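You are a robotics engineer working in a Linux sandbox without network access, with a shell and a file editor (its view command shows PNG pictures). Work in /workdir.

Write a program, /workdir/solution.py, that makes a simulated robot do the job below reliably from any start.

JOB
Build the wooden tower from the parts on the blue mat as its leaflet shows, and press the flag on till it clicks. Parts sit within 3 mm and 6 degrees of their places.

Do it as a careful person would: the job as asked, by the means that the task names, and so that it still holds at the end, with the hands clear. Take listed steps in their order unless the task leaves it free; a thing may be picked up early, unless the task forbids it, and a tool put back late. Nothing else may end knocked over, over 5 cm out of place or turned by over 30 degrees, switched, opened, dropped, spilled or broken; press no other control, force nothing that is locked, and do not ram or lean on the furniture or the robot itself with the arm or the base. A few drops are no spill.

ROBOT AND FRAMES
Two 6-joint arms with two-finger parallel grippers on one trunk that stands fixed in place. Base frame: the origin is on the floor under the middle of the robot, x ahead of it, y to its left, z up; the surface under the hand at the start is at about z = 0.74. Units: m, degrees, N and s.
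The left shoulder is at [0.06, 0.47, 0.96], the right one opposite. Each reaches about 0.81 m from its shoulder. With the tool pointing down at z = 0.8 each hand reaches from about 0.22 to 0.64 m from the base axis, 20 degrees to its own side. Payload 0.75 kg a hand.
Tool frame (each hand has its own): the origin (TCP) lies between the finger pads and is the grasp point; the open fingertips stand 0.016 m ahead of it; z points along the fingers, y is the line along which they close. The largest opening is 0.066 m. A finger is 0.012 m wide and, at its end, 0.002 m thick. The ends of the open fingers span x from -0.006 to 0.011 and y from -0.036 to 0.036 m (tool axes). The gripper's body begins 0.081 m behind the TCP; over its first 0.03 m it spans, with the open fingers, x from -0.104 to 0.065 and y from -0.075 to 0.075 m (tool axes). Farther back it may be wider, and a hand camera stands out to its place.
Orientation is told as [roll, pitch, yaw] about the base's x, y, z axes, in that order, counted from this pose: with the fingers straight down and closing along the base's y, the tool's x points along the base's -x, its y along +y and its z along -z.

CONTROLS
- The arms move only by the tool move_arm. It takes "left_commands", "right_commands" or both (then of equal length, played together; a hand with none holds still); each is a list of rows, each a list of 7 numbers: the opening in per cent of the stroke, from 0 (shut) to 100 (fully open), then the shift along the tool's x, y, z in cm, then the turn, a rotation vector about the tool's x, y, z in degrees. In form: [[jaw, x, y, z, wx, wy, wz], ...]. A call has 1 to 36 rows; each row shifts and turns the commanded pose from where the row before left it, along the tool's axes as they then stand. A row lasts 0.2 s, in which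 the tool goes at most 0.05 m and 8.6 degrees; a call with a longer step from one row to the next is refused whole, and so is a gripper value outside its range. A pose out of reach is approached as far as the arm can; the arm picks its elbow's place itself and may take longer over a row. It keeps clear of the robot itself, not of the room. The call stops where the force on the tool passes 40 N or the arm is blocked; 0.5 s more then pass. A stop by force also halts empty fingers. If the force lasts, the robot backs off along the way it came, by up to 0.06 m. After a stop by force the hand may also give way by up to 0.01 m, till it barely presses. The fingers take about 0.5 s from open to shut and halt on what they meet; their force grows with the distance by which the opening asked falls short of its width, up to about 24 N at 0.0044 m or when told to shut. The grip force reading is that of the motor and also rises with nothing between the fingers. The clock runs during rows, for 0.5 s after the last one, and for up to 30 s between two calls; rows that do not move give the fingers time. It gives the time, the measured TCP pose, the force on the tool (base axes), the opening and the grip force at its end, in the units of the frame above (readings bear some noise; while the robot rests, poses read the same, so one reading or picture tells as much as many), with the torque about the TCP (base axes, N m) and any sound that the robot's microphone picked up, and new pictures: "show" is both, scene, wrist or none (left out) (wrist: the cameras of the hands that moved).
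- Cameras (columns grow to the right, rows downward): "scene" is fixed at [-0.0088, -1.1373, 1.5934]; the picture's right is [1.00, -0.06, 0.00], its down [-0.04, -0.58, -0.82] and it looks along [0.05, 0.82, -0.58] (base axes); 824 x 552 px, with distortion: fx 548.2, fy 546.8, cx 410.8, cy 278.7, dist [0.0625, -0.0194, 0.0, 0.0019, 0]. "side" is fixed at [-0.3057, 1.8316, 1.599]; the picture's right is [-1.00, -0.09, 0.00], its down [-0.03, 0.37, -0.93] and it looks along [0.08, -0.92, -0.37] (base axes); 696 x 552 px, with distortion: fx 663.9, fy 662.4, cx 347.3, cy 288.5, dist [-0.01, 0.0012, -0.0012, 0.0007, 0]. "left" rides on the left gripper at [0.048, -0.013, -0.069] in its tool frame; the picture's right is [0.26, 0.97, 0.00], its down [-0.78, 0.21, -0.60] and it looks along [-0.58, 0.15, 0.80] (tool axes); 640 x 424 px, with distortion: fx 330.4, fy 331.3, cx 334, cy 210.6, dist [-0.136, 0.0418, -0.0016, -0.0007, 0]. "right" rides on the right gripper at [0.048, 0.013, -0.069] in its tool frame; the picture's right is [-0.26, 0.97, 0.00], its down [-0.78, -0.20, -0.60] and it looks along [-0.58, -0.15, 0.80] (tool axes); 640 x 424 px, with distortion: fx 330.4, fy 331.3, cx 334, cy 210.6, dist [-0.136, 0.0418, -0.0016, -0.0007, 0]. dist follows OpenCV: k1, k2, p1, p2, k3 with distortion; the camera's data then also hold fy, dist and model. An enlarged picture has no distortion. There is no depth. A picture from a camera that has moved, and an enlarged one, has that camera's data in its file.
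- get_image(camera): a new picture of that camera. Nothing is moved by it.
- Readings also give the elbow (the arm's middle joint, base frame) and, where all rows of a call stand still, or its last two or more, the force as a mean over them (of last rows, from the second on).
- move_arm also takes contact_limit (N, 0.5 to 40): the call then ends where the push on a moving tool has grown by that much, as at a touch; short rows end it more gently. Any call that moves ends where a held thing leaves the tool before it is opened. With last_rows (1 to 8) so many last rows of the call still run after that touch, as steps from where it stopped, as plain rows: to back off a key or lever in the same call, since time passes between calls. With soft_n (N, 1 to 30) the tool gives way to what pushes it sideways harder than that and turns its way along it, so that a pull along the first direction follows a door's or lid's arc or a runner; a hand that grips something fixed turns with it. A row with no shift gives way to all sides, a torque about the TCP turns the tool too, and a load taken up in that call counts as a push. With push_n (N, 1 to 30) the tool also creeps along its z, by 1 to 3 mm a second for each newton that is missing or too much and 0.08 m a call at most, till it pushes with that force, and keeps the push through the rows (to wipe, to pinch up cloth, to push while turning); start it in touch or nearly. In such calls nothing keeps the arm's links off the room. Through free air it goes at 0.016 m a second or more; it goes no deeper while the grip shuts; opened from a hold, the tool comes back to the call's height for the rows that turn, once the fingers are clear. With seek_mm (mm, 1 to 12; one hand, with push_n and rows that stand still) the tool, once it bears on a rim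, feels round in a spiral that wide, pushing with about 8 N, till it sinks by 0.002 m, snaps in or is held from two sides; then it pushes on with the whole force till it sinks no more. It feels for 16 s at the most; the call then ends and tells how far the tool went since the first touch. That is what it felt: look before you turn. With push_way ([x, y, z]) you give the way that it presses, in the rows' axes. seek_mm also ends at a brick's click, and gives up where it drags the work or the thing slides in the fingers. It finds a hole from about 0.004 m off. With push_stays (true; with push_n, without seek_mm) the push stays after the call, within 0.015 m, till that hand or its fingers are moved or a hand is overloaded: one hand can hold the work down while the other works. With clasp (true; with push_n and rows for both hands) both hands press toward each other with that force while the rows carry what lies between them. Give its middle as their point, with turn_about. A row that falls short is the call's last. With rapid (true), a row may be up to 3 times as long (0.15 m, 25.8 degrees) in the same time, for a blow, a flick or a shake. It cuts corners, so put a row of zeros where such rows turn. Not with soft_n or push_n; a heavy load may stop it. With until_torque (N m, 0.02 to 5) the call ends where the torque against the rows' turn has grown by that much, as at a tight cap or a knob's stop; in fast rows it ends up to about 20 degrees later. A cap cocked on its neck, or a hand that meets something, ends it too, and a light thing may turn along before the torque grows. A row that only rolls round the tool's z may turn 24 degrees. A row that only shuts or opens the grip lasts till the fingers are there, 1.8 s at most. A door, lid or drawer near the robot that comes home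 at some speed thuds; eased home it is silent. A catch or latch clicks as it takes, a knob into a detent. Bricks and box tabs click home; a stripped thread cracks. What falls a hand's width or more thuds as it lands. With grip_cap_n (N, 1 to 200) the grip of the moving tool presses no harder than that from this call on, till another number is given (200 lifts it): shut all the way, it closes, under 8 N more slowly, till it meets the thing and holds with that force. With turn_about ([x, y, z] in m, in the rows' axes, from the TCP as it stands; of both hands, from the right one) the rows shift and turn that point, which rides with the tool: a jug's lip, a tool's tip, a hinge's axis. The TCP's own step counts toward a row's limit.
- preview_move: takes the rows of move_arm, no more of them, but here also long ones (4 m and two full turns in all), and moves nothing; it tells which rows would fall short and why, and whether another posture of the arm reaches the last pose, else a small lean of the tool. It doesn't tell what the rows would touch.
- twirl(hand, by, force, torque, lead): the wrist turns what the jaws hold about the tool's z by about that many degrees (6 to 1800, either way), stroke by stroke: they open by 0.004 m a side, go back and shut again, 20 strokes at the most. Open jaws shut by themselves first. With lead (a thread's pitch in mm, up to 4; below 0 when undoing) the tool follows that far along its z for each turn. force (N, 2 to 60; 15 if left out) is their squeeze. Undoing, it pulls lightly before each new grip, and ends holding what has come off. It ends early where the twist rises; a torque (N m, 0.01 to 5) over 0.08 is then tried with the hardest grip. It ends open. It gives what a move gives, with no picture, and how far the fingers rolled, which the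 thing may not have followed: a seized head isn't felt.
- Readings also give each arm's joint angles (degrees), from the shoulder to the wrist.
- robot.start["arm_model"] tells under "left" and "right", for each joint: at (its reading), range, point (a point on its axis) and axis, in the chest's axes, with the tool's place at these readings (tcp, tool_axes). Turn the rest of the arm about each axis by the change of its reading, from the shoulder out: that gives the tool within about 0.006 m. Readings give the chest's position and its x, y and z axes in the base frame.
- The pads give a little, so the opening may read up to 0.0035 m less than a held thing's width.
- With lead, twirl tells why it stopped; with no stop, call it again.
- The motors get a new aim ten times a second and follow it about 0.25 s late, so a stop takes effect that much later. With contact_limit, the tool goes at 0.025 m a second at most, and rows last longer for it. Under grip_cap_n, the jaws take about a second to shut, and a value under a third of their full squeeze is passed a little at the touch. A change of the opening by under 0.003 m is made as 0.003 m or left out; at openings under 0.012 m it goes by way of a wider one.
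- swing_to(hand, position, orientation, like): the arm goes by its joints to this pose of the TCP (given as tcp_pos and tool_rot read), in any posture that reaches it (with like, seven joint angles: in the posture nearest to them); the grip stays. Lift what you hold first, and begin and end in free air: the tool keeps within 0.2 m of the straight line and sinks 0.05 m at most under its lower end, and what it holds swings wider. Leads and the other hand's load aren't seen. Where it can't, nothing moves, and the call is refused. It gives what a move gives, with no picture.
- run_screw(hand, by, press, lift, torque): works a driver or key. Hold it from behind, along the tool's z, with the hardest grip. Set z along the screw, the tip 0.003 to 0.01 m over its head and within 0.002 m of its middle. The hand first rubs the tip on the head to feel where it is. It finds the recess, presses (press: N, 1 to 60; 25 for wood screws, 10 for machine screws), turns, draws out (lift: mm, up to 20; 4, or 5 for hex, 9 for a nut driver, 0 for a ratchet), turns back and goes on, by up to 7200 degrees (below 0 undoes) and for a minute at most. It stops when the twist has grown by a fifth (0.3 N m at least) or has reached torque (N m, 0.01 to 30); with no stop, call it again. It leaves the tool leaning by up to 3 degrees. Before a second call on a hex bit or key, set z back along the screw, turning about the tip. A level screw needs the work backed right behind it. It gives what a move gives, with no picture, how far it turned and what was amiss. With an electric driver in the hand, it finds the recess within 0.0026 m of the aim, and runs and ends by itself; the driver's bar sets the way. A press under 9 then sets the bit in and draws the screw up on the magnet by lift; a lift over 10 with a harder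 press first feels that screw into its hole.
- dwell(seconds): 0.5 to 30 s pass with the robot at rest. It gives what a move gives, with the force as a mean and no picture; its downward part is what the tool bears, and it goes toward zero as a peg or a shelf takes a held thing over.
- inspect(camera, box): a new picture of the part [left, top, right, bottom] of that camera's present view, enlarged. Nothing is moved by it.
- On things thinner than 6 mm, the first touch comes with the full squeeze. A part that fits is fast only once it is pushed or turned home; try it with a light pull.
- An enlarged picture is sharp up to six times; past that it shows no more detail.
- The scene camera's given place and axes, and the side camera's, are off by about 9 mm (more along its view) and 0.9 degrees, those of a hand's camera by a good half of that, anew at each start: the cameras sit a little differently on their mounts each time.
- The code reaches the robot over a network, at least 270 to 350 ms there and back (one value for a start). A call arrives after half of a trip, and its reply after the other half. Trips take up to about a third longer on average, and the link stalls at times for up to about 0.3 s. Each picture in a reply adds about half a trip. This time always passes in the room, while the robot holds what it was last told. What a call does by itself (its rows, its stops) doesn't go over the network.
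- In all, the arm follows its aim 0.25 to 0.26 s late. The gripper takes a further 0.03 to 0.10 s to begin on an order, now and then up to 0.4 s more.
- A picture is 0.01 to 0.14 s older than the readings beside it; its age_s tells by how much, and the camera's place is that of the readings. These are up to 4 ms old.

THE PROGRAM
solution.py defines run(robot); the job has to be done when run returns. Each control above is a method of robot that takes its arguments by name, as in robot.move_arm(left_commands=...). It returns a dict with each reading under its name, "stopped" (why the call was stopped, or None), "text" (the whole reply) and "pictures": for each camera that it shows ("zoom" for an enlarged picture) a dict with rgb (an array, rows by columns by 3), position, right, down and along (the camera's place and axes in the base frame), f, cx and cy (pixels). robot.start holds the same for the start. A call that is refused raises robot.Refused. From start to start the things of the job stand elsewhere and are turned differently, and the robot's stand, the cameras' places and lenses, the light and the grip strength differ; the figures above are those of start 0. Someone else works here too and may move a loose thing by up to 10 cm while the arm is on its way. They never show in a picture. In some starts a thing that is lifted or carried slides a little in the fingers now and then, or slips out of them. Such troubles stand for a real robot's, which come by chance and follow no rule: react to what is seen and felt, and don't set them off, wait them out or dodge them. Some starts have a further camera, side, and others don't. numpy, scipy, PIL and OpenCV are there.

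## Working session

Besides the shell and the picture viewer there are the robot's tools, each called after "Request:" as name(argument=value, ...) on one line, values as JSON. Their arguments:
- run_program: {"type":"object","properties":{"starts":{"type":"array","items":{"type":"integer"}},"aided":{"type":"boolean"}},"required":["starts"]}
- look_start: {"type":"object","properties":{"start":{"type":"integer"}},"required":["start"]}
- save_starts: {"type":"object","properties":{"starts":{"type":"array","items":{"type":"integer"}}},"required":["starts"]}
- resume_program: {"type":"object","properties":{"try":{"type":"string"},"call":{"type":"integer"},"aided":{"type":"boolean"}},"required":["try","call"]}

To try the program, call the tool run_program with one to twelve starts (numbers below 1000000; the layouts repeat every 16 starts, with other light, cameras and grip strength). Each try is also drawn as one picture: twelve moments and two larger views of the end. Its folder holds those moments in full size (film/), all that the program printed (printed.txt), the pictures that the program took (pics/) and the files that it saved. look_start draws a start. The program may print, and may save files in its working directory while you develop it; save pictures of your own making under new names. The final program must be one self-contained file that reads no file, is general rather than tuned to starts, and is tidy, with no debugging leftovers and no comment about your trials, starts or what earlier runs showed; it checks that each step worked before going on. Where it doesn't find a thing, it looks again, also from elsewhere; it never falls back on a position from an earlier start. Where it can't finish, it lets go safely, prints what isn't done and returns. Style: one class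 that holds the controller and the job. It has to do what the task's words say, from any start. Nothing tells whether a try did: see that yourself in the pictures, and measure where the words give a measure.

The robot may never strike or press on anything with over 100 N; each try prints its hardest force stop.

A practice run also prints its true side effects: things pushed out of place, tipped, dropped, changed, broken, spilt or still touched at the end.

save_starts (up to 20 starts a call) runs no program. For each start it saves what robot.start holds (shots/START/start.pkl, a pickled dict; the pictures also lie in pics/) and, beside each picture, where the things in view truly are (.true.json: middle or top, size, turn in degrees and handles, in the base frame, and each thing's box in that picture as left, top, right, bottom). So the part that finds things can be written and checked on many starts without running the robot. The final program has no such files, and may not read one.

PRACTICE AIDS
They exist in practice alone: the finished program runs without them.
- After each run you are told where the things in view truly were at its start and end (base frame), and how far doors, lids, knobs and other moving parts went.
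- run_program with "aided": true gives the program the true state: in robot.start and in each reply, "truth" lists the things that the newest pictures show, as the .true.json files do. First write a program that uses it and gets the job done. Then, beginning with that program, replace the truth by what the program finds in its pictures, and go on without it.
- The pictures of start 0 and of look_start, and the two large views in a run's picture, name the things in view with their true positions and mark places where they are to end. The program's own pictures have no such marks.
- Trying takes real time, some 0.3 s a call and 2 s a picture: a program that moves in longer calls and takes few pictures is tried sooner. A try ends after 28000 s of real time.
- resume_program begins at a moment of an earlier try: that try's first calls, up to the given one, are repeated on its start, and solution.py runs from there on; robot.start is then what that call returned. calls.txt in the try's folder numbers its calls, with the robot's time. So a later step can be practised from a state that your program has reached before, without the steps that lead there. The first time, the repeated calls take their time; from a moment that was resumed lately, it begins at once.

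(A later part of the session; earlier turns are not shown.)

View /workdir/pics/m.png

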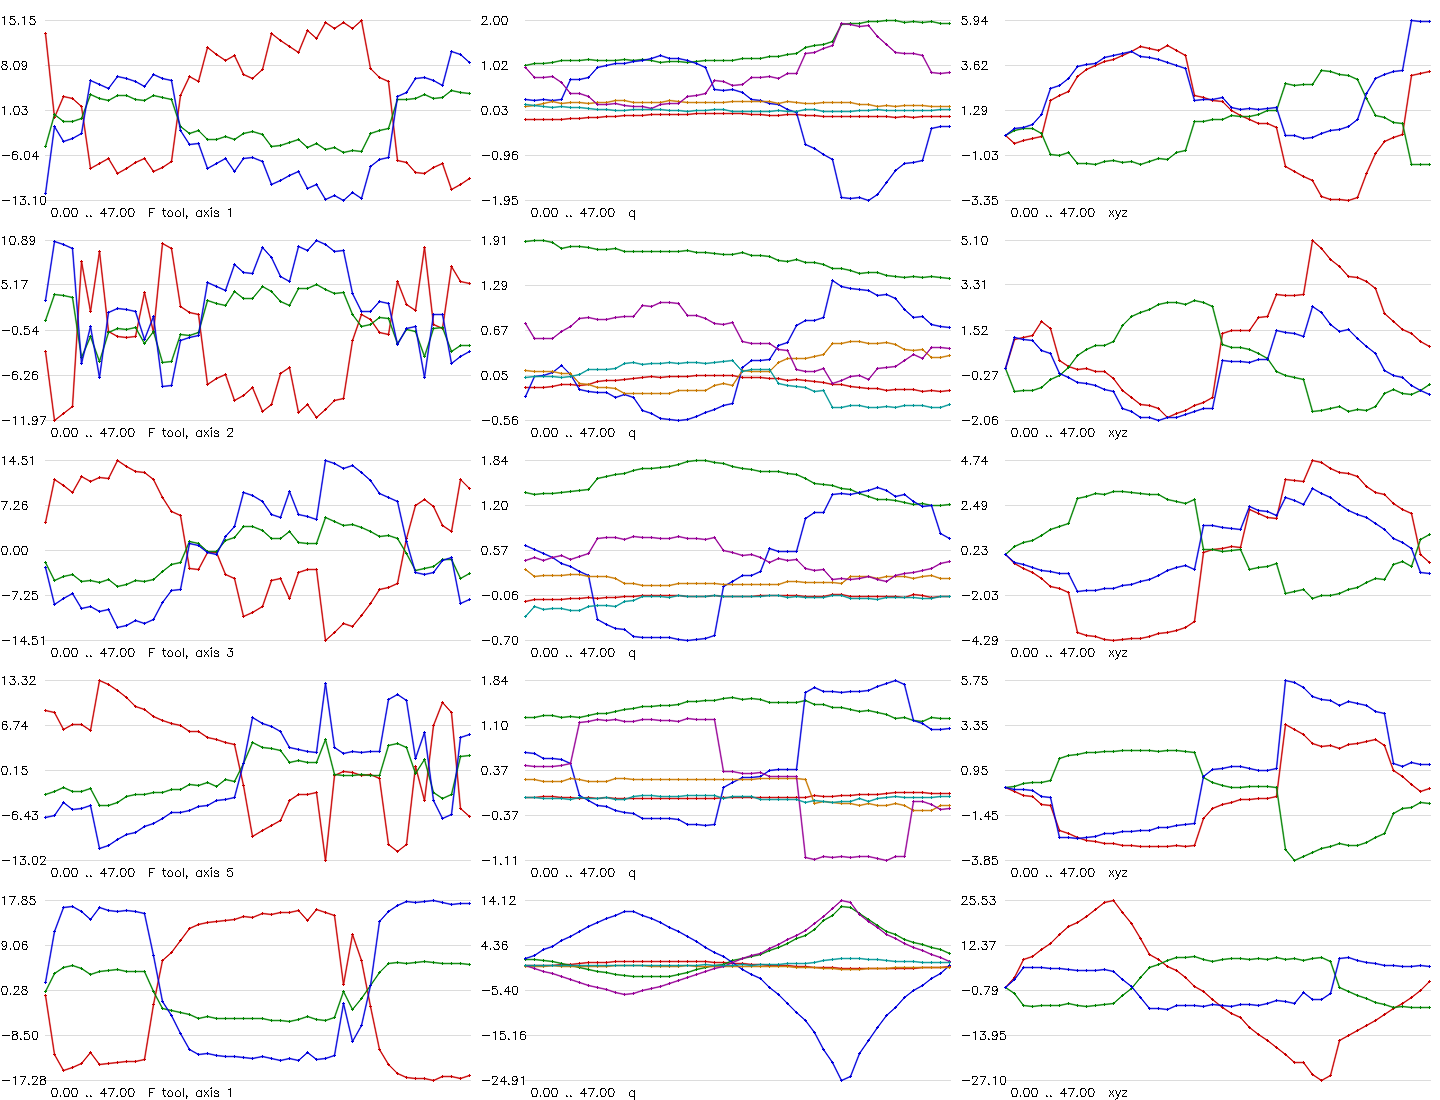

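```bash
cd /workdir; ls; ls dev runs; cat solution.py; cat dev/kin.py
```

```text
dev
pics
runs
shots
solution.py
start0
dev:
armdata.pkl
f0.py
f1.py
f2.py
g0.py
gr0.py
gr1.py
gr2.py
init.pkl
k0.py
k1.py
k2.py
kin.py
m0.py
m1.py
m2.py
mont.py
obs.pkl
par.json
plot.py

runs:
002_start0
003_start0
004_start0
005_start0
006_start0
007_start0
008_start0
import numpy as np, pickle
from scipy.spatial.transform import Rotation as Rot
D=np.diag([-1.,1,-1])
def pose(R=np.eye(3),p=(0,0,0)):
    T=np.eye(4); T[:3,:3]=R; T[:3,3]=p; return T
def rot(v): return Rot.from_rotvec(v).as_matrix()
def inv(T): return pose(T[:3,:3].T,-T[:3,:3].T@T[:3,3])
def tw(T): return np.r_[T[:3,3],Rot.from_matrix(T[:3,:3]).as_rotvec()]
def tool(r,h): return pose(Rot.from_euler('xyz',r[h+'_tool_rot'],degrees=True).as_matrix()@D,r[h+'_tcp_pos'])
def rpy(R): return Rot.from_matrix(R@D).as_euler('xyz',degrees=True).tolist()
SG={'right':np.ones(6),'left':np.array([-1,1,1,-1,1,-1.])}
SH={'right':np.array([.06,-.47,.96]),'left':np.array([.06,.47,.96])}
R0=np.array([[0,0,1.],[0,1,0],[-1,0,0]])
def qread(r,h): return np.radians(np.array(r[h+'_joint angles'])[[0,1,3,4,5,6]])*SG[h]
def fk(h,q):
    A=rot([0,0,q[0]])@rot([0,q[1],0]); p=SH[h]+A@[.06,0,.3]; B=A@rot([0,q[2]-np.pi/2,0]); p=p+B@[.3,0,0]
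    C=B@rot([q[3],0,0])@rot([0,q[4],0])@rot([q[5],0,0]); return pose(C@R0,p+C@[.2,0,0])
def jac(h,q):
    T=fk(h,q); J=np.zeros((6,6))
    for k in range(6):
        U=fk(h,q+np.eye(6)[k]*1e-6); J[:3,k]=(U[:3,3]-T[:3,3])/1e-6; J[3:,k]=Rot.from_matrix(U[:3,:3]@T[:3,:3].T).as_rotvec()/1e-6
    return J
def fuse(h,r):
    q=qread(r,h); T=fk(h,q); U=tool(r,h); e=np.r_[U[:3,3]-T[:3,3],Rot.from_matrix(U[:3,:3]@T[:3,:3].T).as_rotvec()]
    W=1/np.array([1e-4]*3+[8e-4]*3); J=jac(h,q)*W[:,None]
    return q+np.linalg.solve(J.T@J+np.eye(6)/1e-3**2,J.T@(e*W))
def rows(h,q0,q1,n,jaw=100):
    Ts=[fk(h,q0+(q1-q0)*k/n) for k in range(n+1)]
    return [[jaw]+(tw(inv(a)@b)*([100]*3+[180/np.pi]*3)).tolist() for a,b in zip(Ts,Ts[1:])]
def run(robot):
    log=[]; h='right'; q=np.radians([25,45,40,10,45,20]); T=fk(h,q)
    robot.swing_to(hand=h,position=T[:3,3].tolist(),orientation=rpy(T[:3,:3]))
    Z=[100,0,0,0,0,0,0]
    for ax,step in ((1,.03),(2,.03),(3,.03),(5,.06),(1,.2)):
        for s in [1]*12+[-1]*24+[1]*12:
            row=list(Z); row[ax]=s*step
            r=robot.move_arm(right_commands=[row,Z,Z,Z]); r.pop('pictures',0); log.append((ax,s*step,r))
    pickle.dump(log,open('log.pkl','wb'))
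import numpy as np, pickle
from scipy.spatial.transform import Rotation as Rot
D=np.diag([-1.,1,-1])
def pose(R=np.eye(3),p=(0,0,0)):
    T=np.eye(4); T[:3,:3]=R; T[:3,3]=p; return T
def rot(v): return Rot.from_rotvec(v).as_matrix()
def inv(T): return pose(T[:3,:3].T,-T[:3,:3].T@T[:3,3])
def tw(T): return np.r_[T[:3,3],Rot.from_matrix(T[:3,:3]).as_rotvec()]
def tool(r,h): return pose(Rot.from_euler('xyz',r[h+'_tool_rot'],degrees=True).as_matrix()@D,r[h+'_tcp_pos'])
def rpy(R): return Rot.from_matrix(R@D).as_euler('xyz',degrees=True).tolist()
SG={'right':np.ones(6),'left':np.array([-1,1,1,-1,1,-1.])}
SH={'right':np.array([.06,-.47,.96]),'left':np.array([.06,.47,.96])}
R0=np.array([[0,0,1.],[0,1,0],[-1,0,0]])
def qread(r,h): return np.radians(np.array(r[h+'_joint angles'])[[0,1,3,4,5,6]])*SG[h]
def fk(h,q):
    A=rot([0,0,q[0]])@rot([0,q[1],0]); p=SH[h]+A@[.06,0,.3]; B=A@rot([0,q[2]-np.pi/2,0]); p=p+B@[.3,0,0]
    C=B@rot([q[3],0,0])@rot([0,q[4],0])@rot([q[5],0,0]); return pose(C@R0,p+C@[.2,0,0])
def jac(h,q):
    T=fk(h,q); J=np.zeros((6,6))
    for k in range(6):
        U=fk(h,q+np.eye(6)[k]*1e-6); J[:3,k]=(U[:3,3]-T[:3,3])/1e-6; J[3:,k]=Rot.from_matrix(U[:3,:3]@T[:3,:3].T).as_rotvec()/1e-6
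    return J
def fuse(h,r):
    q=qread(r,h); T=fk(h,q); U=tool(r,h); e=np.r_[U[:3,3]-T[:3,3],Rot.from_matrix(U[:3,:3]@T[:3,:3].T).as_rotvec()]
    W=1/np.array([1e-4]*3+[8e-4]*3); J=jac(h,q)*W[:,None]
    return q+np.linalg.solve(J.T@J+np.eye(6)/1e-3**2,J.T@(e*W))
def rows(h,q0,q1,n,jaw=100):
    Ts=[fk(h,q0+(q1-q0)*k/n) for k in range(n+1)]
    return [[jaw]+(tw(inv(a)@b)*([100]*3+[180/np.pi]*3)).tolist() for a,b in zip(Ts,Ts[1:])]
```

```bash
cd /workdir; cat dev/g0.py; cat dev/par.json; cat dev/mont.py dev/plot.py
```

```text
"""parametric geometry + fitter prototype (mm)"""
import numpy as np, cv2
from types import SimpleNamespace as NS
from scipy.spatial import ConvexHull
from scipy.spatial.transform import Rotation as Rot
STEP,LINE,LIMB=0,1,2
def unit(v): v=np.asarray(v,float); return v/np.linalg.norm(v,axis=-1,keepdims=True)
def pose(R=np.eye(3),p=(0,0,0)):
    T=np.eye(4); T[:3,:3]=R; T[:3,3]=p; return T
def rot(v): return Rot.from_rotvec(v).as_matrix()
def rz(a): return rot([0,0,a])
def inv(T): return pose(T[:3,:3].T,-T[:3,:3].T@T[:3,3])
def tf(T,P): return P@T[:3,:3].T+T[:3,3]
def rect(w,z,x=0,y=0,d=None):
    d=w if d is None else d
    return np.array([[x-w/2,y-d/2,z],[x+w/2,y-d/2,z],[x+w/2,y+d/2,z],[x-w/2,y+d/2,z]],float)
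def circle(d,z,n=32):
    a=np.arange(n)*2*np.pi/n
    return np.c_[d/2*np.cos(a),d/2*np.sin(a),np.full(n,float(z))]
UP=np.array([0,0,1.])
def new(): return NS(solids=[],segs=[])
def loft(s,rings,round_=False,soft=(),solid=True,sign=1,floor=-1):
    n=len(rings[0]); N=[]
    for a,b in zip(rings,rings[1:]):
        N.append(sign*unit(np.cross(np.roll(a,-1,0)-a+np.roll(b,-1,0)-b,b-a)))
        if solid: s.solids.append(np.r_[a,b])
        for i in range(n): s.segs.append((a[i],b[i],N[-1][i],N[-1][i-1],LIMB if round_ else STEP))
    N=[np.tile(UP*floor,(n,1))]+N+[np.tile(UP,(n,1))]
    for k,a in enumerate(rings):
        for i in range(n): s.segs.append((a[i],a[(i+1)%n],N[k][i],N[k+1][i],LIMB if k in soft else STEP))
def lattice(s,a,b,rows,L):
    for i in range(4):
        p,q,r,t=a[i],a[(i+1)%4],b[(i+1)%4],b[i]
        n=unit(np.cross(q-p,t-p))
        at=lambda u,v:(1-v)*(p+u*(q-p))+v*(t+u*(r-t))+n*L['out']
        vs=np.linspace(L['v0'],L['v1'],rows+1); u0,u1=L['u'],1-L['u']
        for k in range(rows):
            s.segs.append((at(u0,vs[k]),at(u1,vs[k+1]),n,n,LINE)); s.segs.append((at(u1,vs[k]),at(u0,vs[k+1]),n,n,LINE))
        for v in vs[1:-1]: s.segs.append((at(u0,v),at(u1,v),n,n,LINE))
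def peg(s,P,x=0):
    h=P['h']; loft(s,[rect(P['pw'],h,x,x),rect(P['pw'],h+P['ph']-P['pc'],x,x),rect(P['pt'],h+P['ph'],x,x)],floor=1)
def tower(P):
    s=new(); o=P.get('off',0)
    a,b=rect(P['fw'],P['fh']),rect(P['tw'],P['h'],o,o)
    loft(s,[rect(P['fw'],0),a,b]); peg(s,P,o); lattice(s,a,b,int(P['rows']),P); return s
def plate(s,w,z0,z1,holes,floor=-1):
    loft(s,[rect(w,z0),rect(w,z1)],solid=False,floor=floor)
    for x,y,a,b in holes: loft(s,[rect(a,z0,x,y,b),rect(a,z1,x,y,b)],solid=False,sign=-1,floor=1)
    xs=np.unique(np.round([-w/2,w/2]+[x+k*a/2 for x,y,a,b in holes for k in(-1,1)],6))
    for x0,x1 in zip(xs,xs[1:]):
        cut=sorted((y-b/2,y+b/2) for x,y,a,b in holes if abs((x0+x1)/2-x)<a/2)
        ys=[-w/2]+[v for c in cut for v in c]+[w/2]
        for y0,y1 in zip(ys[::2],ys[1::2]):
            if y1>y0: s.solids.append(np.r_[rect(x1-x0,z0,(x0+x1)/2,(y0+y1)/2,y1-y0),rect(x1-x0,z1,(x0+x1)/2,(y0+y1)/2,y1-y0)])
def four(c,w): return [(i*c,j*c,w,w) for i in(-1,1) for j in(-1,1)]
def base(P):
    s=new(); plate(s,P['w'],0,P['z'],[])
    plate(s,P['w'],P['z'],P['h'],four(P['pc'],P['pw'])+[(k*P['sc'],0,P['sw'],P['sl']) for k in(-1,1)]+[(0,k*P['sc'],P['sl'],P['sw']) for k in(-1,1)],floor=1); return s
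def deckL(P):
    s=new(); c=[(0,0,P['cw'],P['cw'])]
    plate(s,P['w'],0,P['z'],four(P['hc'],P['hw'])+c); plate(s,P['w2'],P['z'],P['h'],four(P['pc'],P['pw'])+c,floor=1); return s
def deckS(P):
    s=new(); plate(s,P['w'],0,P['z'],four(P['hc'],P['hw'])); plate(s,P['w2'],P['z'],P['h'],[(0,0,P['pw'],P['pw'])],floor=1); return s
def cabin(P):
    s=new(); loft(s,[rect(P['w'],0),rect(P['w'],P['h'])]); peg(s,P); return s
def dome(P):
    s=new(); loft(s,[circle(P['d'],0),circle(P['d'],P['z1']),circle(P['d2'],P['z2']),circle(P['d3'],P['h'])],True,soft=(1,2))
    loft(s,[circle(P['pd'],P['h'],16),circle(P['pd'],P['h']+P['ph']-P['pc'],16),circle(P['pt'],P['h']+P['ph'],16)],True,floor=1); return s
def flag(P):
    s=new(); loft(s,[circle(P['d'],0),circle(P['d'],P['h'])],True); loft(s,[circle(P['pd'],P['h'],12),circle(P['pd'],P['top'],12)],True,floor=1)
    xs=np.linspace(P['x0'],P['x1'],4)
    for n in([0,1.,0],[0,-1.,0]):
        n=np.array(n); o=n*P['t']/2
        for x in xs[1:]: s.segs.append((o+[x,0,P['z0']],o+[x,0,P['z1']],n,n,STEP))
        for z in(P['z0'],P['z1']): s.segs.append((o+[xs[0],0,z],o+[xs[-1],0,z],n,n,STEP))
    s.solids.append(np.r_[rect(xs[-1]-xs[0],P['z0'],xs.mean(),0,P['t']),rect(xs[-1]-xs[0],P['z1'],xs.mean(),0,P['t'])]); return s
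def arch(P):
    s=new(); a=np.linspace(0,np.pi,int(P['n'])+1)
    def curve(r,v): return np.r_[[[r,0,0]],np.c_[r*np.cos(a),0*a,P['zc']+v*np.sin(a)],[[-r,0,0]]]
    o,i=curve(P['ro'],P['vo']),curve(P['ri'],P['vi']); Y=np.array([0,P['t']/2,0])
    for c,sg in((o,1),(i,-1)):
        N=sg*unit(np.cross([0,1,0],np.diff(c,axis=0))); NN=np.r_[[-UP],N,[-UP]]
        for k in range(len(c)-1):
            for y in(Y,-Y): s.segs.append((c[k]+y,c[k+1]+y,N[k],unit(y),STEP))
        for k in range(len(c)): s.segs.append((c[k]-Y,c[k]+Y,NN[k],NN[k+1],STEP if k in(0,len(c)-1) else LIMB))
    for k in(0,-1):
        for y in(Y,-Y): s.segs.append((o[k]+y,i[k]+y,-UP,unit(y),STEP))
    for k in range(len(o)-1):
        q=np.array([o[k],o[k+1],i[k],i[k+1]]); s.solids.append(np.r_[q+Y,q-Y])
    return s
LAT=dict(u=0.04,v0=0.02,v1=0.98,out=0.1)
PAR=dict(
 base=(base,dict(w=150,z=8,h=14,pc=50,pw=33,sc=59,sw=15,sl=57)),
 legL=(tower,dict(fw=30,fh=12,tw=20,off=17,h=60,pw=8,ph=6,pc=2,pt=4.5,rows=3,**LAT)),
 legS=(tower,dict(fw=18,fh=10,tw=13,off=10.5,h=46,pw=6,ph=6,pc=2,pt=3,rows=3,**LAT)),
 wide=(tower,dict(fw=34,fh=11,tw=26,h=43,pw=11,ph=7,pc=2,pt=8,rows=2,**LAT)),
 mid=(tower,dict(fw=26,fh=8,tw=19,h=38,pw=8,ph=7,pc=2,pt=5,rows=3,**LAT)),
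 narrow=(tower,dict(fw=19,fh=8,tw=14,h=34,pw=6,ph=7,pc=2,pt=4,rows=3,**LAT)),
 deckL=(deckL,dict(w=100,w2=96,z=7,h=12,hc=33,hw=11,pc=26,pw=21,cw=24)),
 deckS=(deckS,dict(w=58,w2=55,z=7,h=12,hc=17,hw=9,pw=36)),
 cabin=(cabin,dict(w=24,h=12,pw=6,ph=7,pc=2,pt=4)),
 dome=(dome,dict(d=18,z1=12,d2=16,z2=17,d3=11,h=20,pd=4.5,ph=6,pc=1,pt=3)),
 flag=(flag,dict(d=13,h=11,pd=2,top=36,x0=1,x1=16,z0=25,z1=35,t=.6)),
 arch=(arch,dict(ro=27,ri=19,vo=27,vi=19,zc=16,t=12,n=10)))
def finish(s,counts=None,step=2.0):
    A,B,N1,N2,K=[np.array(x) for x in zip(*s.segs)]
    L=np.linalg.norm(B-A,axis=1)
    if counts is None: counts=np.maximum(1,np.round(L/step)).astype(int)
    idx=np.repeat(np.arange(len(A)),counts); f=np.concatenate([(np.arange(c)+.5)/c for c in counts])
    out=NS(counts=counts,P=(A[idx]+f[:,None]*(B-A)[idx])/1000,D=unit(B-A)[idx],N1=N1[idx],N2=N2[idx],K=K[idx],seg=idx,f=f)
    eq=[np.unique(np.round(ConvexHull(v/1000).equations,7),axis=0) for v in s.solids]
    m=max(len(e) for e in eq); out.planes=np.array([np.r_[e,np.tile(e[:1],(m-len(e),1))] for e in eq])
    out.V=np.concatenate(s.solids)/1000; out.c=(out.V.min(0)+out.V.max(0))/2
    return out
def blocked(planes,P,eye,gap=4e-4):
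    d=unit(eye-P); n=planes[...,:3]; h=(P+d*gap)@n.reshape(-1,3).T+planes[...,3].ravel()+2e-5; r=d@n.reshape(-1,3).T
    r=np.where(abs(r)<1e-9,1e-9,r); t=(-h/r).reshape(len(P),*n.shape[:2]); r=r.reshape(t.shape)
    return (np.maximum(np.where(r<0,t,-1).max(2),0)<np.where(r>0,t,9).min(2)).any(1)
def visible(s,eye,ray=True):
    v=unit(eye-s.P); a=(v*s.N1).sum(1); b=(v*s.N2).sum(1)
    ok=np.where(s.K==LINE,a>0.22,np.where(s.K==LIMB,a*b<0,np.maximum(a,b)>0.02))
    i=np.flatnonzero(ok)
    return i[~blocked(s.planes,s.P[i],eye)] if ray else i
def view(pic):
    T=pose(Rot.from_matrix(np.c_[pic['right'],pic['down'],pic['along']]).as_matrix(),pic['position'])
    img=pic['rgb']; f,cx,cy=pic['f'],pic['cx'],pic['cy']
    if 'dist' in pic:
        K=np.array([[f,0,cx],[0,pic['fy'],cy],[0,0,1]]); K2=K.copy(); K2[1,1]=f
        img=cv2.remap(img,*cv2.initUndistortRectifyMap(K,np.array(pic['dist']),None,K2,img.shape[1::-1],cv2.CV_32FC1),cv2.INTER_CUBIC)
    return NS(T=T,f=f,c=np.array([cx,cy]),rgb=img,log=np.log(img.astype('f4')+25),cache={})
def pix(v,X): return X[...,:2]/X[...,2:]*v.f+v.c
def maps(v,sg):
    if sg not in v.cache:
        g=cv2.GaussianBlur(v.log,(0,0),sg); gx=cv2.Sobel(g,-1,1,0,scale=sg/8); gy=cv2.Sobel(g,-1,0,1,scale=sg/8)
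        l=g[...,:2].mean(2); H=np.dstack([cv2.Sobel(l,-1,*d,scale=sg*sg/4) for d in((2,0),(1,1),(0,2))])
        v.cache[sg]=gx,gy,H
    return v.cache[sg]
def peaks(v,uv,n,K,reach,sg):
    gx,gy,H=maps(v,sg); st=max(.5,sg/2); t=np.arange(-int(reach/st)-1,int(reach/st)+2)*st
    tan=n[:,::-1]*[1,-1]; taps=np.array([-2,0,2])*sg
    q=(uv[:,None,None]+t[None,:,None,None]*n[:,None,None]+taps[None,None,:,None]*tan[:,None,None]).astype('f4').reshape(len(uv),-1,2)
    get=lambda m:cv2.remap(m,q,None,cv2.INTER_LINEAR).reshape(len(uv),len(t),3,3).mean(2)
    X,Y,h=get(gx),get(gy),get(H); a,b=n[:,0,None],n[:,1,None]
    gn=np.linalg.norm(X*a[...,None]+Y*b[...,None],axis=2); gt=np.linalg.norm(-X*b[...,None]+Y*a[...,None],axis=2)
    hn=h[...,0]*a*a+2*h[...,1]*a*b+h[...,2]*b*b; ht=abs(h[...,0]*b*b-2*h[...,1]*a*b+h[...,2]*a*a)+abs((h[...,2]-h[...,0])*a*b+h[...,1]*(a*a-b*b))
    line=(K==LINE)[:,None]; r=np.where(line,hn,gn); s=np.maximum(r-1.5*np.where(line,ht,gt),0)
    l,m,u=r[:,:-2],r[:,1:-1],r[:,2:]; pk=(m>l)&(m>=u)
    off=t[1:-1]+st*np.where(pk,.5*(l-u)/np.minimum(l+u-2*m,-1e-9),0); s=s[:,1:-1]*pk
    s=s*s/(s*s+.02**2)*np.sqrt(s/(s.max(1,keepdims=True)+1e-9))
    k=np.argsort(-s,1)[:,:4]; return np.take_along_axis(off,k,1),np.take_along_axis(s,k,1)
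def geom(v,s,T,i):
    X=tf(T,s.P[i]); uv=pix(v,X); d=pix(v,X+s.D[i]@T[:3,:3].T*1e-4)-uv
    ln=np.linalg.norm(d,axis=1); n=d[:,::-1]*[1,-1]/(ln[:,None]+1e-12)
    g=np.c_[n,-(n*X[:,:2]).sum(1)/X[:,2]]*(v.f/X[:,2:])
    h,w=v.rgb.shape[:2]; ok=(uv[:,0]>4)&(uv[:,0]<w-5)&(uv[:,1]>4)&(uv[:,1]<h-5)
    return X,uv,n,g,ok*np.minimum(1,ln/(1e-4*v.f/X[:,2]))
def assign(off,st,pred,sig):
    p=st*np.exp(-.5*((off-pred[:,None])/sig)**2); tot=p.sum(1)
    return (p*off).sum(1)/(tot+1e-9),tot/(tot+.15)
def move(T,x,c): return pose(p=c+x[:3])@pose(rot(x[3:]))@pose(p=-c)@T
def fit(v,s,T,sigs,prior=(.01,.01,.01,.2,.2,.2),basis=np.eye(6)):
    for sig in sigs:
        i=visible(s,inv(T)[:3,3]); X,uv,n,g,ok=geom(v,s,T,i); c=tf(T,s.c)
        off,st=peaks(v,uv,n,s.K[i],3*sig,1.2 if sig<4 else 2.4); J=np.c_[g,np.cross(X-c,g)]@basis; x=np.zeros(basis.shape[1])
        for k in range(5):
            d,w=assign(off,st,J@x,sig); w=w*ok/sig**2*.2
            x=np.linalg.solve((J.T*w)@J+basis.T@np.diag(1/np.array(prior)**2)@basis,(J.T*w)@d)
        T=move(T,basis@x,c)
    d,w=assign(off,st,J@x,1.)
    return T,(w*ok).sum()/(ok.sum()+1e-9)
def shift(v,s,T,reach,dn=3):
    if ('ori',dn) not in v.cache:
        g=cv2.GaussianBlur(cv2.resize(v.log,None,fx=1/dn,fy=1/dn,interpolation=cv2.INTER_AREA),(0,0),.6)
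        gx,gy=cv2.Sobel(g,-1,1,0,scale=1/8),cv2.Sobel(g,-1,0,1,scale=1/8); M=[]
        for a in np.arange(8)*np.pi/8:
            r=np.maximum(np.linalg.norm(gx*np.cos(a)+gy*np.sin(a),axis=2)-1.5*np.linalg.norm(-gx*np.sin(a)+gy*np.cos(a),axis=2),0)
            M.append(cv2.GaussianBlur(cv2.dilate((r*r/(r*r+.03**2)).astype('f4'),np.ones((3,3))),(0,0),1))
        v.cache['ori',dn]=np.pad(np.array(M),((0,0),(400,400),(400,400)))
    M=v.cache['ori',dn]; i=visible(s,inv(T)[:3,3]); X,uv,n,g,ok=geom(v,s,T,i); r=int(reach/dn)
    o=np.round(np.arctan2(n[:,1],n[:,0])/(np.pi/8)).astype(int)%8; q=np.clip(np.round((uv+.5)/dn-.5).astype(int)+400,r,np.array(M.shape[:0:-1])-r-1)
    S=sum(M[a,y-r:y+r+1,x-r:x+r+1] for a,(x,y) in zip(o,q))/len(o)
    y,x=np.unravel_index(S.argmax(),S.shape); c=tf(T,s.c); c2=c+np.r_[(np.array([x,y])-r)*dn*c[2]/v.f,0]
    return pose(rot(np.cross(unit(c),unit(c2))))@T,S.max()
def draw(v,s,T,img=None,k=1):
    img=cv2.resize(v.rgb,None,fx=k,fy=k,interpolation=cv2.INTER_CUBIC) if img is None else img
    i=visible(s,inv(T)[:3,3]); X,uv,n,g,ok=geom(v,s,T,i)
    for p,a,K in zip((uv+.5)*k-.5,n,s.K[i]):
        t=np.array([a[1],-a[0]])*2.5
        if abs(p).max()<5000: cv2.line(img,tuple(((p-t)*16).astype(int)),tuple(((p+t)*16).astype(int)),[(0,255,255),(255,0,0),(255,0,255)][K],1,cv2.LINE_AA,4)
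    return img
{"base": {"w": 150, "z": 6.582995800607468, "h": 12.56013993184759, "pc": 49.0378331956216, "pw": 32.854399877254764, "sc": 60.049624117577785, "sw": 12.827457219179584, "sl": 54.86315330314728}, "legL": {"fw": 32, "fh": 14.118506057452251, "tw": 22.291572154795844, "off": 14.624653456242822, "h": 58.546491022617914, "pw": 8.023263517311547, "ph": 6.178114791554164, "pc": 1.9328765663295717, "pt": 4.461214139637146, "rows": 3, "u": 0.05309794230522428, "v0": 0.009450557773143785, "v1": 0.9835162510620743, "out": -0.1132396038836861}, "legS": {"fw": 20, "fh": 12.185373504461564, "tw": 14.115300702170988, "off": 8.72748560294233, "h": 44.82030022011846, "pw": 7.027678101139974, "ph": 6.1516139066064195, "pc": 1.8999034207810197, "pt": 3.4565672492102144, "rows": 3, "u": 0.05201166604352579, "v0": 0.009271787727669767, "v1": 0.9850472764537914, "out": -0.04348912428055375}, "wide": {"fw": 34, "fh": 12.081756415294853, "tw": 26.10540479236491, "h": 40.69623778138461, "pw": 12.059021622720762, "ph": 8.062660558868867, "pc": 1.4195332097350952, "pt": 9.224320340144521, "rows": 2, "u": 0.0507102963797446, "v0": 0.01036911951425142, "v1": 0.9854377934189864, "out": -0.01641246865916085}, "mid": {"fw": 26, "fh": 9.02052752589791, "tw": 20.28958087276275, "h": 38.267448819854955, "pw": 9.130452692826072, "ph": 8.152477713916968, "pc": 1.4739275126381943, "pt": 6.299430743066344, "rows": 3, "u": 0.05298054570768066, "v0": 0.012771595007714855, "v1": 0.9859358629744254, "out": 0.010707650814829304}, "narrow": {"fw": 20, "fh": 9.048264918979381, "tw": 16.207698962165374, "h": 34.302470106144675, "pw": 7.09332785336263, "ph": 8.151155644855738, "pc": 1.4518689198192838, "pt": 4.262131381784164, "rows": 3, "u": 0.04994886405560723, "v0": 0.012957404378136235, "v1": 0.9866369223232709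, "out": 0.021801138910988376}, "deckL": {"w": 100, "w2": 95.86912190138486, "z": 6.746442290888745, "h": 11.485102382142971, "hc": 35.32066056799346, "hw": 12.052009227639978, "pc": 26.966319478221997, "pw": 20.723600662511963, "cw": 25.89064719031045}, "deckS": {"w": 58, "w2": 53.97183614113134, "z": 6.904354573728939, "h": 11.727521554079066, "hc": 18.312900538543083, "hw": 8.843549730730228, "pw": 34.988162938939055}, "cabin": {"w": 26, "h": 11.796215563075764, "pw": 7.1274838065685024, "ph": 7.196319547523071, "pc": 1.2390137412668305, "pt": 4.7102232580941825}, "dome": {"d": 19.078055508011374, "z1": 9.622087356092784, "d2": 17.0983686985843, "z2": 13.713063615765272, "d3": 12.029059565107382, "h": 16.801654757059563, "pd": 5, "ph": 6.017303143052102, "pc": 1.0188745213320756, "pt": 3.247507618902915}, "flag": {"d": 13, "h": 9.469921382636365, "pd": 1.5377023507276009, "top": 33.83736626427435, "x0": 0.9928595185768071, "x1": 18.122271265585937, "z0": 21.741572954510662, "z1": 33.0140349408066, "t": 0.6}, "arch": {"ro": 27, "ri": 17.14644253680061, "vo": 27.149994779778556, "vi": 19.531430324920304, "zc": 16.220118783936734, "t": 11.768993009013776, "n": 10}}import sys
from PIL import Image, ImageDraw
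def mont(files,cols=3,w=640,out='/workdir/pics/m.png',rot=False):
    ims=[Image.open(f).convert('RGB') if isinstance(f,str) else Image.fromarray(f) for f in files]
    ims=[i.resize((w,round(i.size[1]*w/i.size[0])),Image.LANCZOS) for i in ims]
    h=max(i.size[1] for i in ims)
    W=Image.new('RGB',(w*cols,h*((len(ims)+cols-1)//cols)))
    for k,i in enumerate(ims):
        if rot: i=i.rotate(180)
        if isinstance(files[k],str): ImageDraw.Draw(i).text((3,3),files[k].split('/')[-1],fill=(255,255,0))
        W.paste(i,((k%cols)*w,(k//cols)*h))
    W.save(out)
if __name__=='__main__':
    mont(sys.argv[3:],int(sys.argv[1]),int(sys.argv[2]))
import numpy as np, cv2
def plot(series,W=480,H=260,title='',dots=False):
    img=np.full((H,W,3),255,np.uint8); C=[(200,0,0),(0,130,0),(0,0,220),(200,120,0),(150,0,150),(0,150,150)]
    X=np.concatenate([s[0] for s in series]); Y=np.concatenate([s[1] for s in series]); x0,x1,y0,y1=X.min(),X.max()+1e-9,Y.min(),Y.max()+1e-9
    f=lambda x,y:np.c_[45+(x-x0)/(x1-x0)*(W-55),H-20-(y-y0)/(y1-y0)*(H-40)].astype(np.int32)
    for y in np.linspace(y0,y1,5):
        p=f(np.array([x0,x1]),np.array([y,y])); cv2.line(img,tuple(p[0]),tuple(p[1]),(220,220,220)); cv2.putText(img,'%.2f'%y,(0,int(p[0,1])+4),0,.4,(0,0,0))
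    cv2.putText(img,'%.2f .. %.2f  %s'%(x0,x1,title),(50,H-4),0,.4,(0,0,0))
    for (x,y),c in zip(series,C):
        p=f(np.array(x),np.array(y))
        if not dots: cv2.polylines(img,[p],False,c,1,cv2.LINE_AA)
        for a in p: cv2.circle(img,tuple(a),2 if dots else 1,c,-1)
    return img
```

View /workdir/start0/pics/000_scene.png

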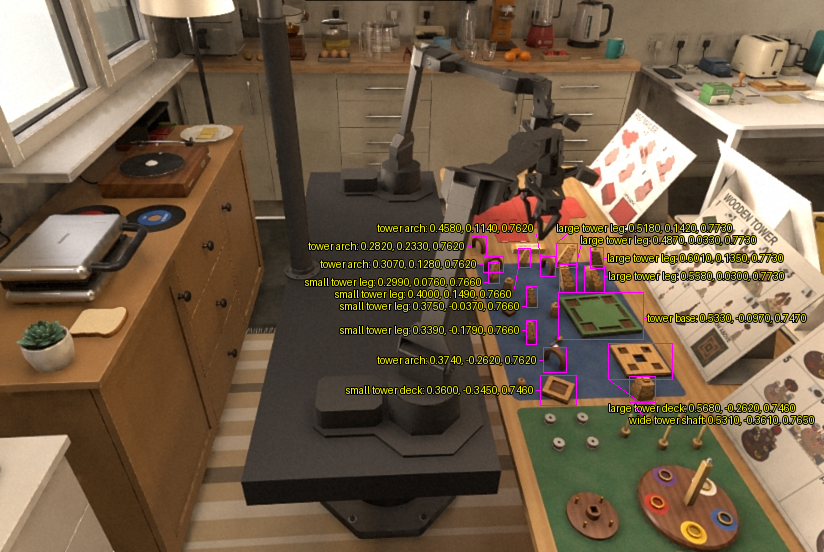

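```bash
cd /workdir; python3 dev/mont.py 2 640 start0/pics/000_left.png start0/pics/000_right.png start0/pics/000_side.png start0/pics/000_scene.png; ls runs/004_start0/pics | head -80; ls runs/003_start0/pics runs/002_start0/pics | head -60; ls pics
```

```text
000_left.json
000_left.png
000_right.json
000_right.png
000_scene.json
000_scene.png
000_side.json
000_side.png
005_right.json
005_right.png
006_zoom.json
006_zoom.png
010_right.json
010_right.png
011_zoom.json
011_zoom.png
015_right.json
015_right.png
016_zoom.json
016_zoom.png
020_right.json
020_right.png
021_zoom.json
021_zoom.png
025_right.json
025_right.png
026_zoom.json
026_zoom.png
030_right.json
030_right.png
031_zoom.json
031_zoom.png
035_right.json
035_right.png
036_zoom.json
036_zoom.png
040_right.json
040_right.png
041_zoom.json
041_zoom.png
045_right.json
045_right.png
046_zoom.json
046_zoom.png
050_right.json
050_right.png
051_zoom.json
051_zoom.png
057_right.json
057_right.png
058_zoom.json
058_zoom.png
062_right.json
062_right.png
063_zoom.json
063_zoom.png
067_right.json
067_right.png
068_zoom.json
068_zoom.png
072_right.json
072_right.png
073_zoom.json
073_zoom.png
077_right.json
077_right.png
078_zoom.json
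078_zoom.png
082_right.json
082_right.png
083_zoom.json
083_zoom.png
087_right.json
087_right.png
088_zoom.json
088_zoom.png
092_right.json
092_right.png
093_zoom.json
093_zoom.png
runs/002_start0/pics:
000_left.json
000_left.png
000_right.json
000_right.png
000_scene.json
000_scene.png
000_side.json
000_side.png
001_zoom.json
001_zoom.png
002_zoom.json
002_zoom.png
004_right.json
004_right.png
005_zoom.json
005_zoom.png
006_zoom.json
006_zoom.png
007_zoom.json
007_zoom.png
008_zoom.json
008_zoom.png
010_zoom.json
010_zoom.png
012_right.json
012_right.png
015_right.json
015_right.png

runs/003_start0/pics:
000_left.json
000_left.png
000_right.json
000_right.png
000_scene.json
000_scene.png
000_side.json
000_side.png
003_zoom.json
003_zoom.png
004_zoom.json
004_zoom.png
005_zoom.json
005_zoom.png
007_zoom.json
007_zoom.png
008_zoom.json
008_zoom.png
009_zoom.json
009_zoom.png
010_zoom.json
010_zoom.png
012_right.json
012_right.png
014_zoom.json
014_zoom.png
016_right.json
016_right.png
017_zoom.json
m.png
```

View /workdir/pics/m.png

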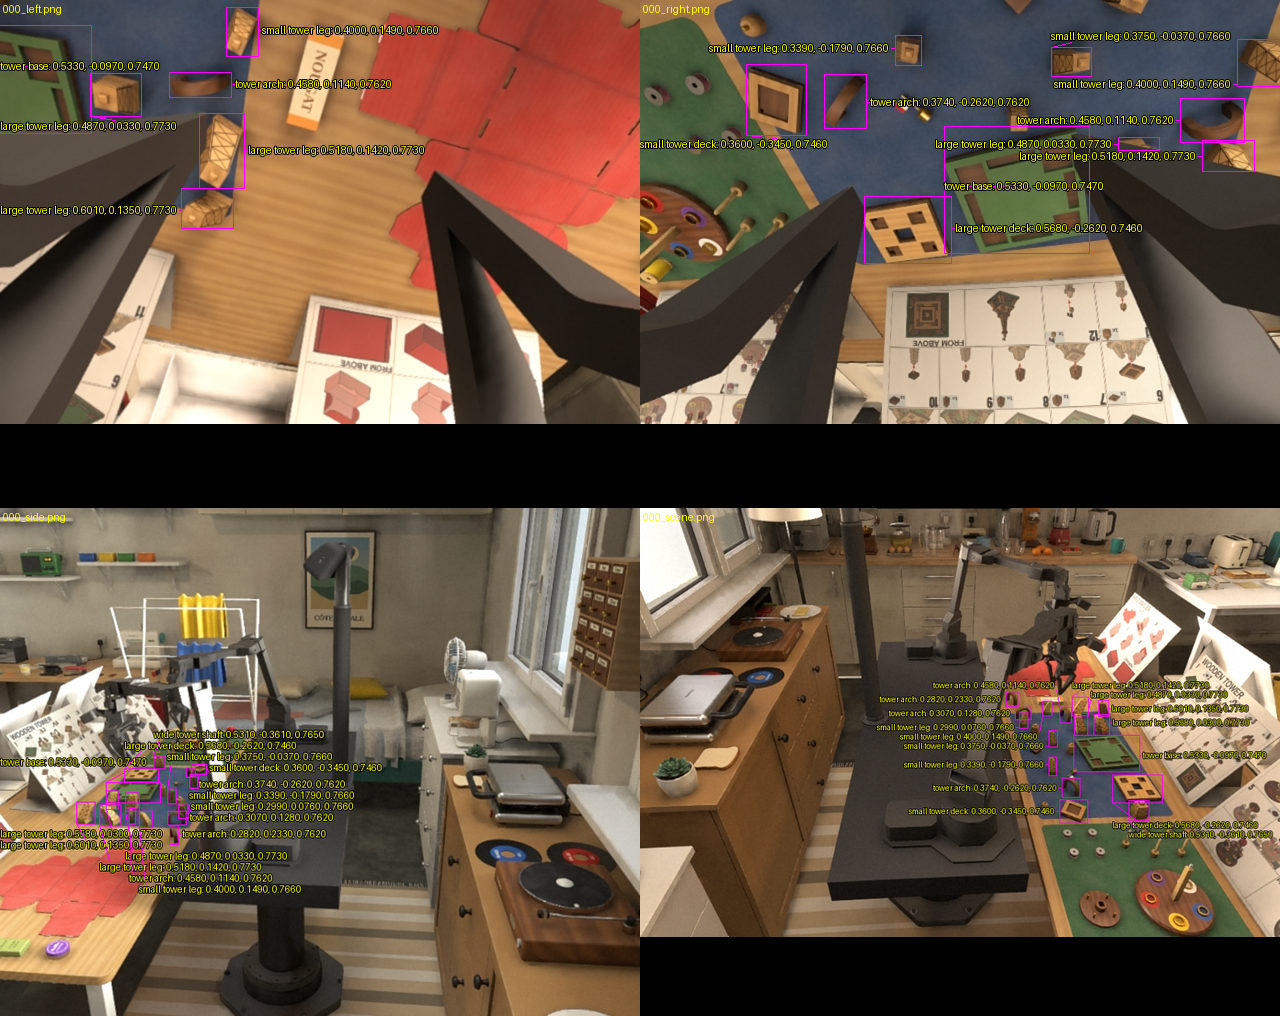

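```bash
cd /workdir; ls runs/003_start0/pics/*.png | wc -l; python3 dev/mont.py 5 300 runs/003_start0/pics/*zoom.png
```

```text
31
```

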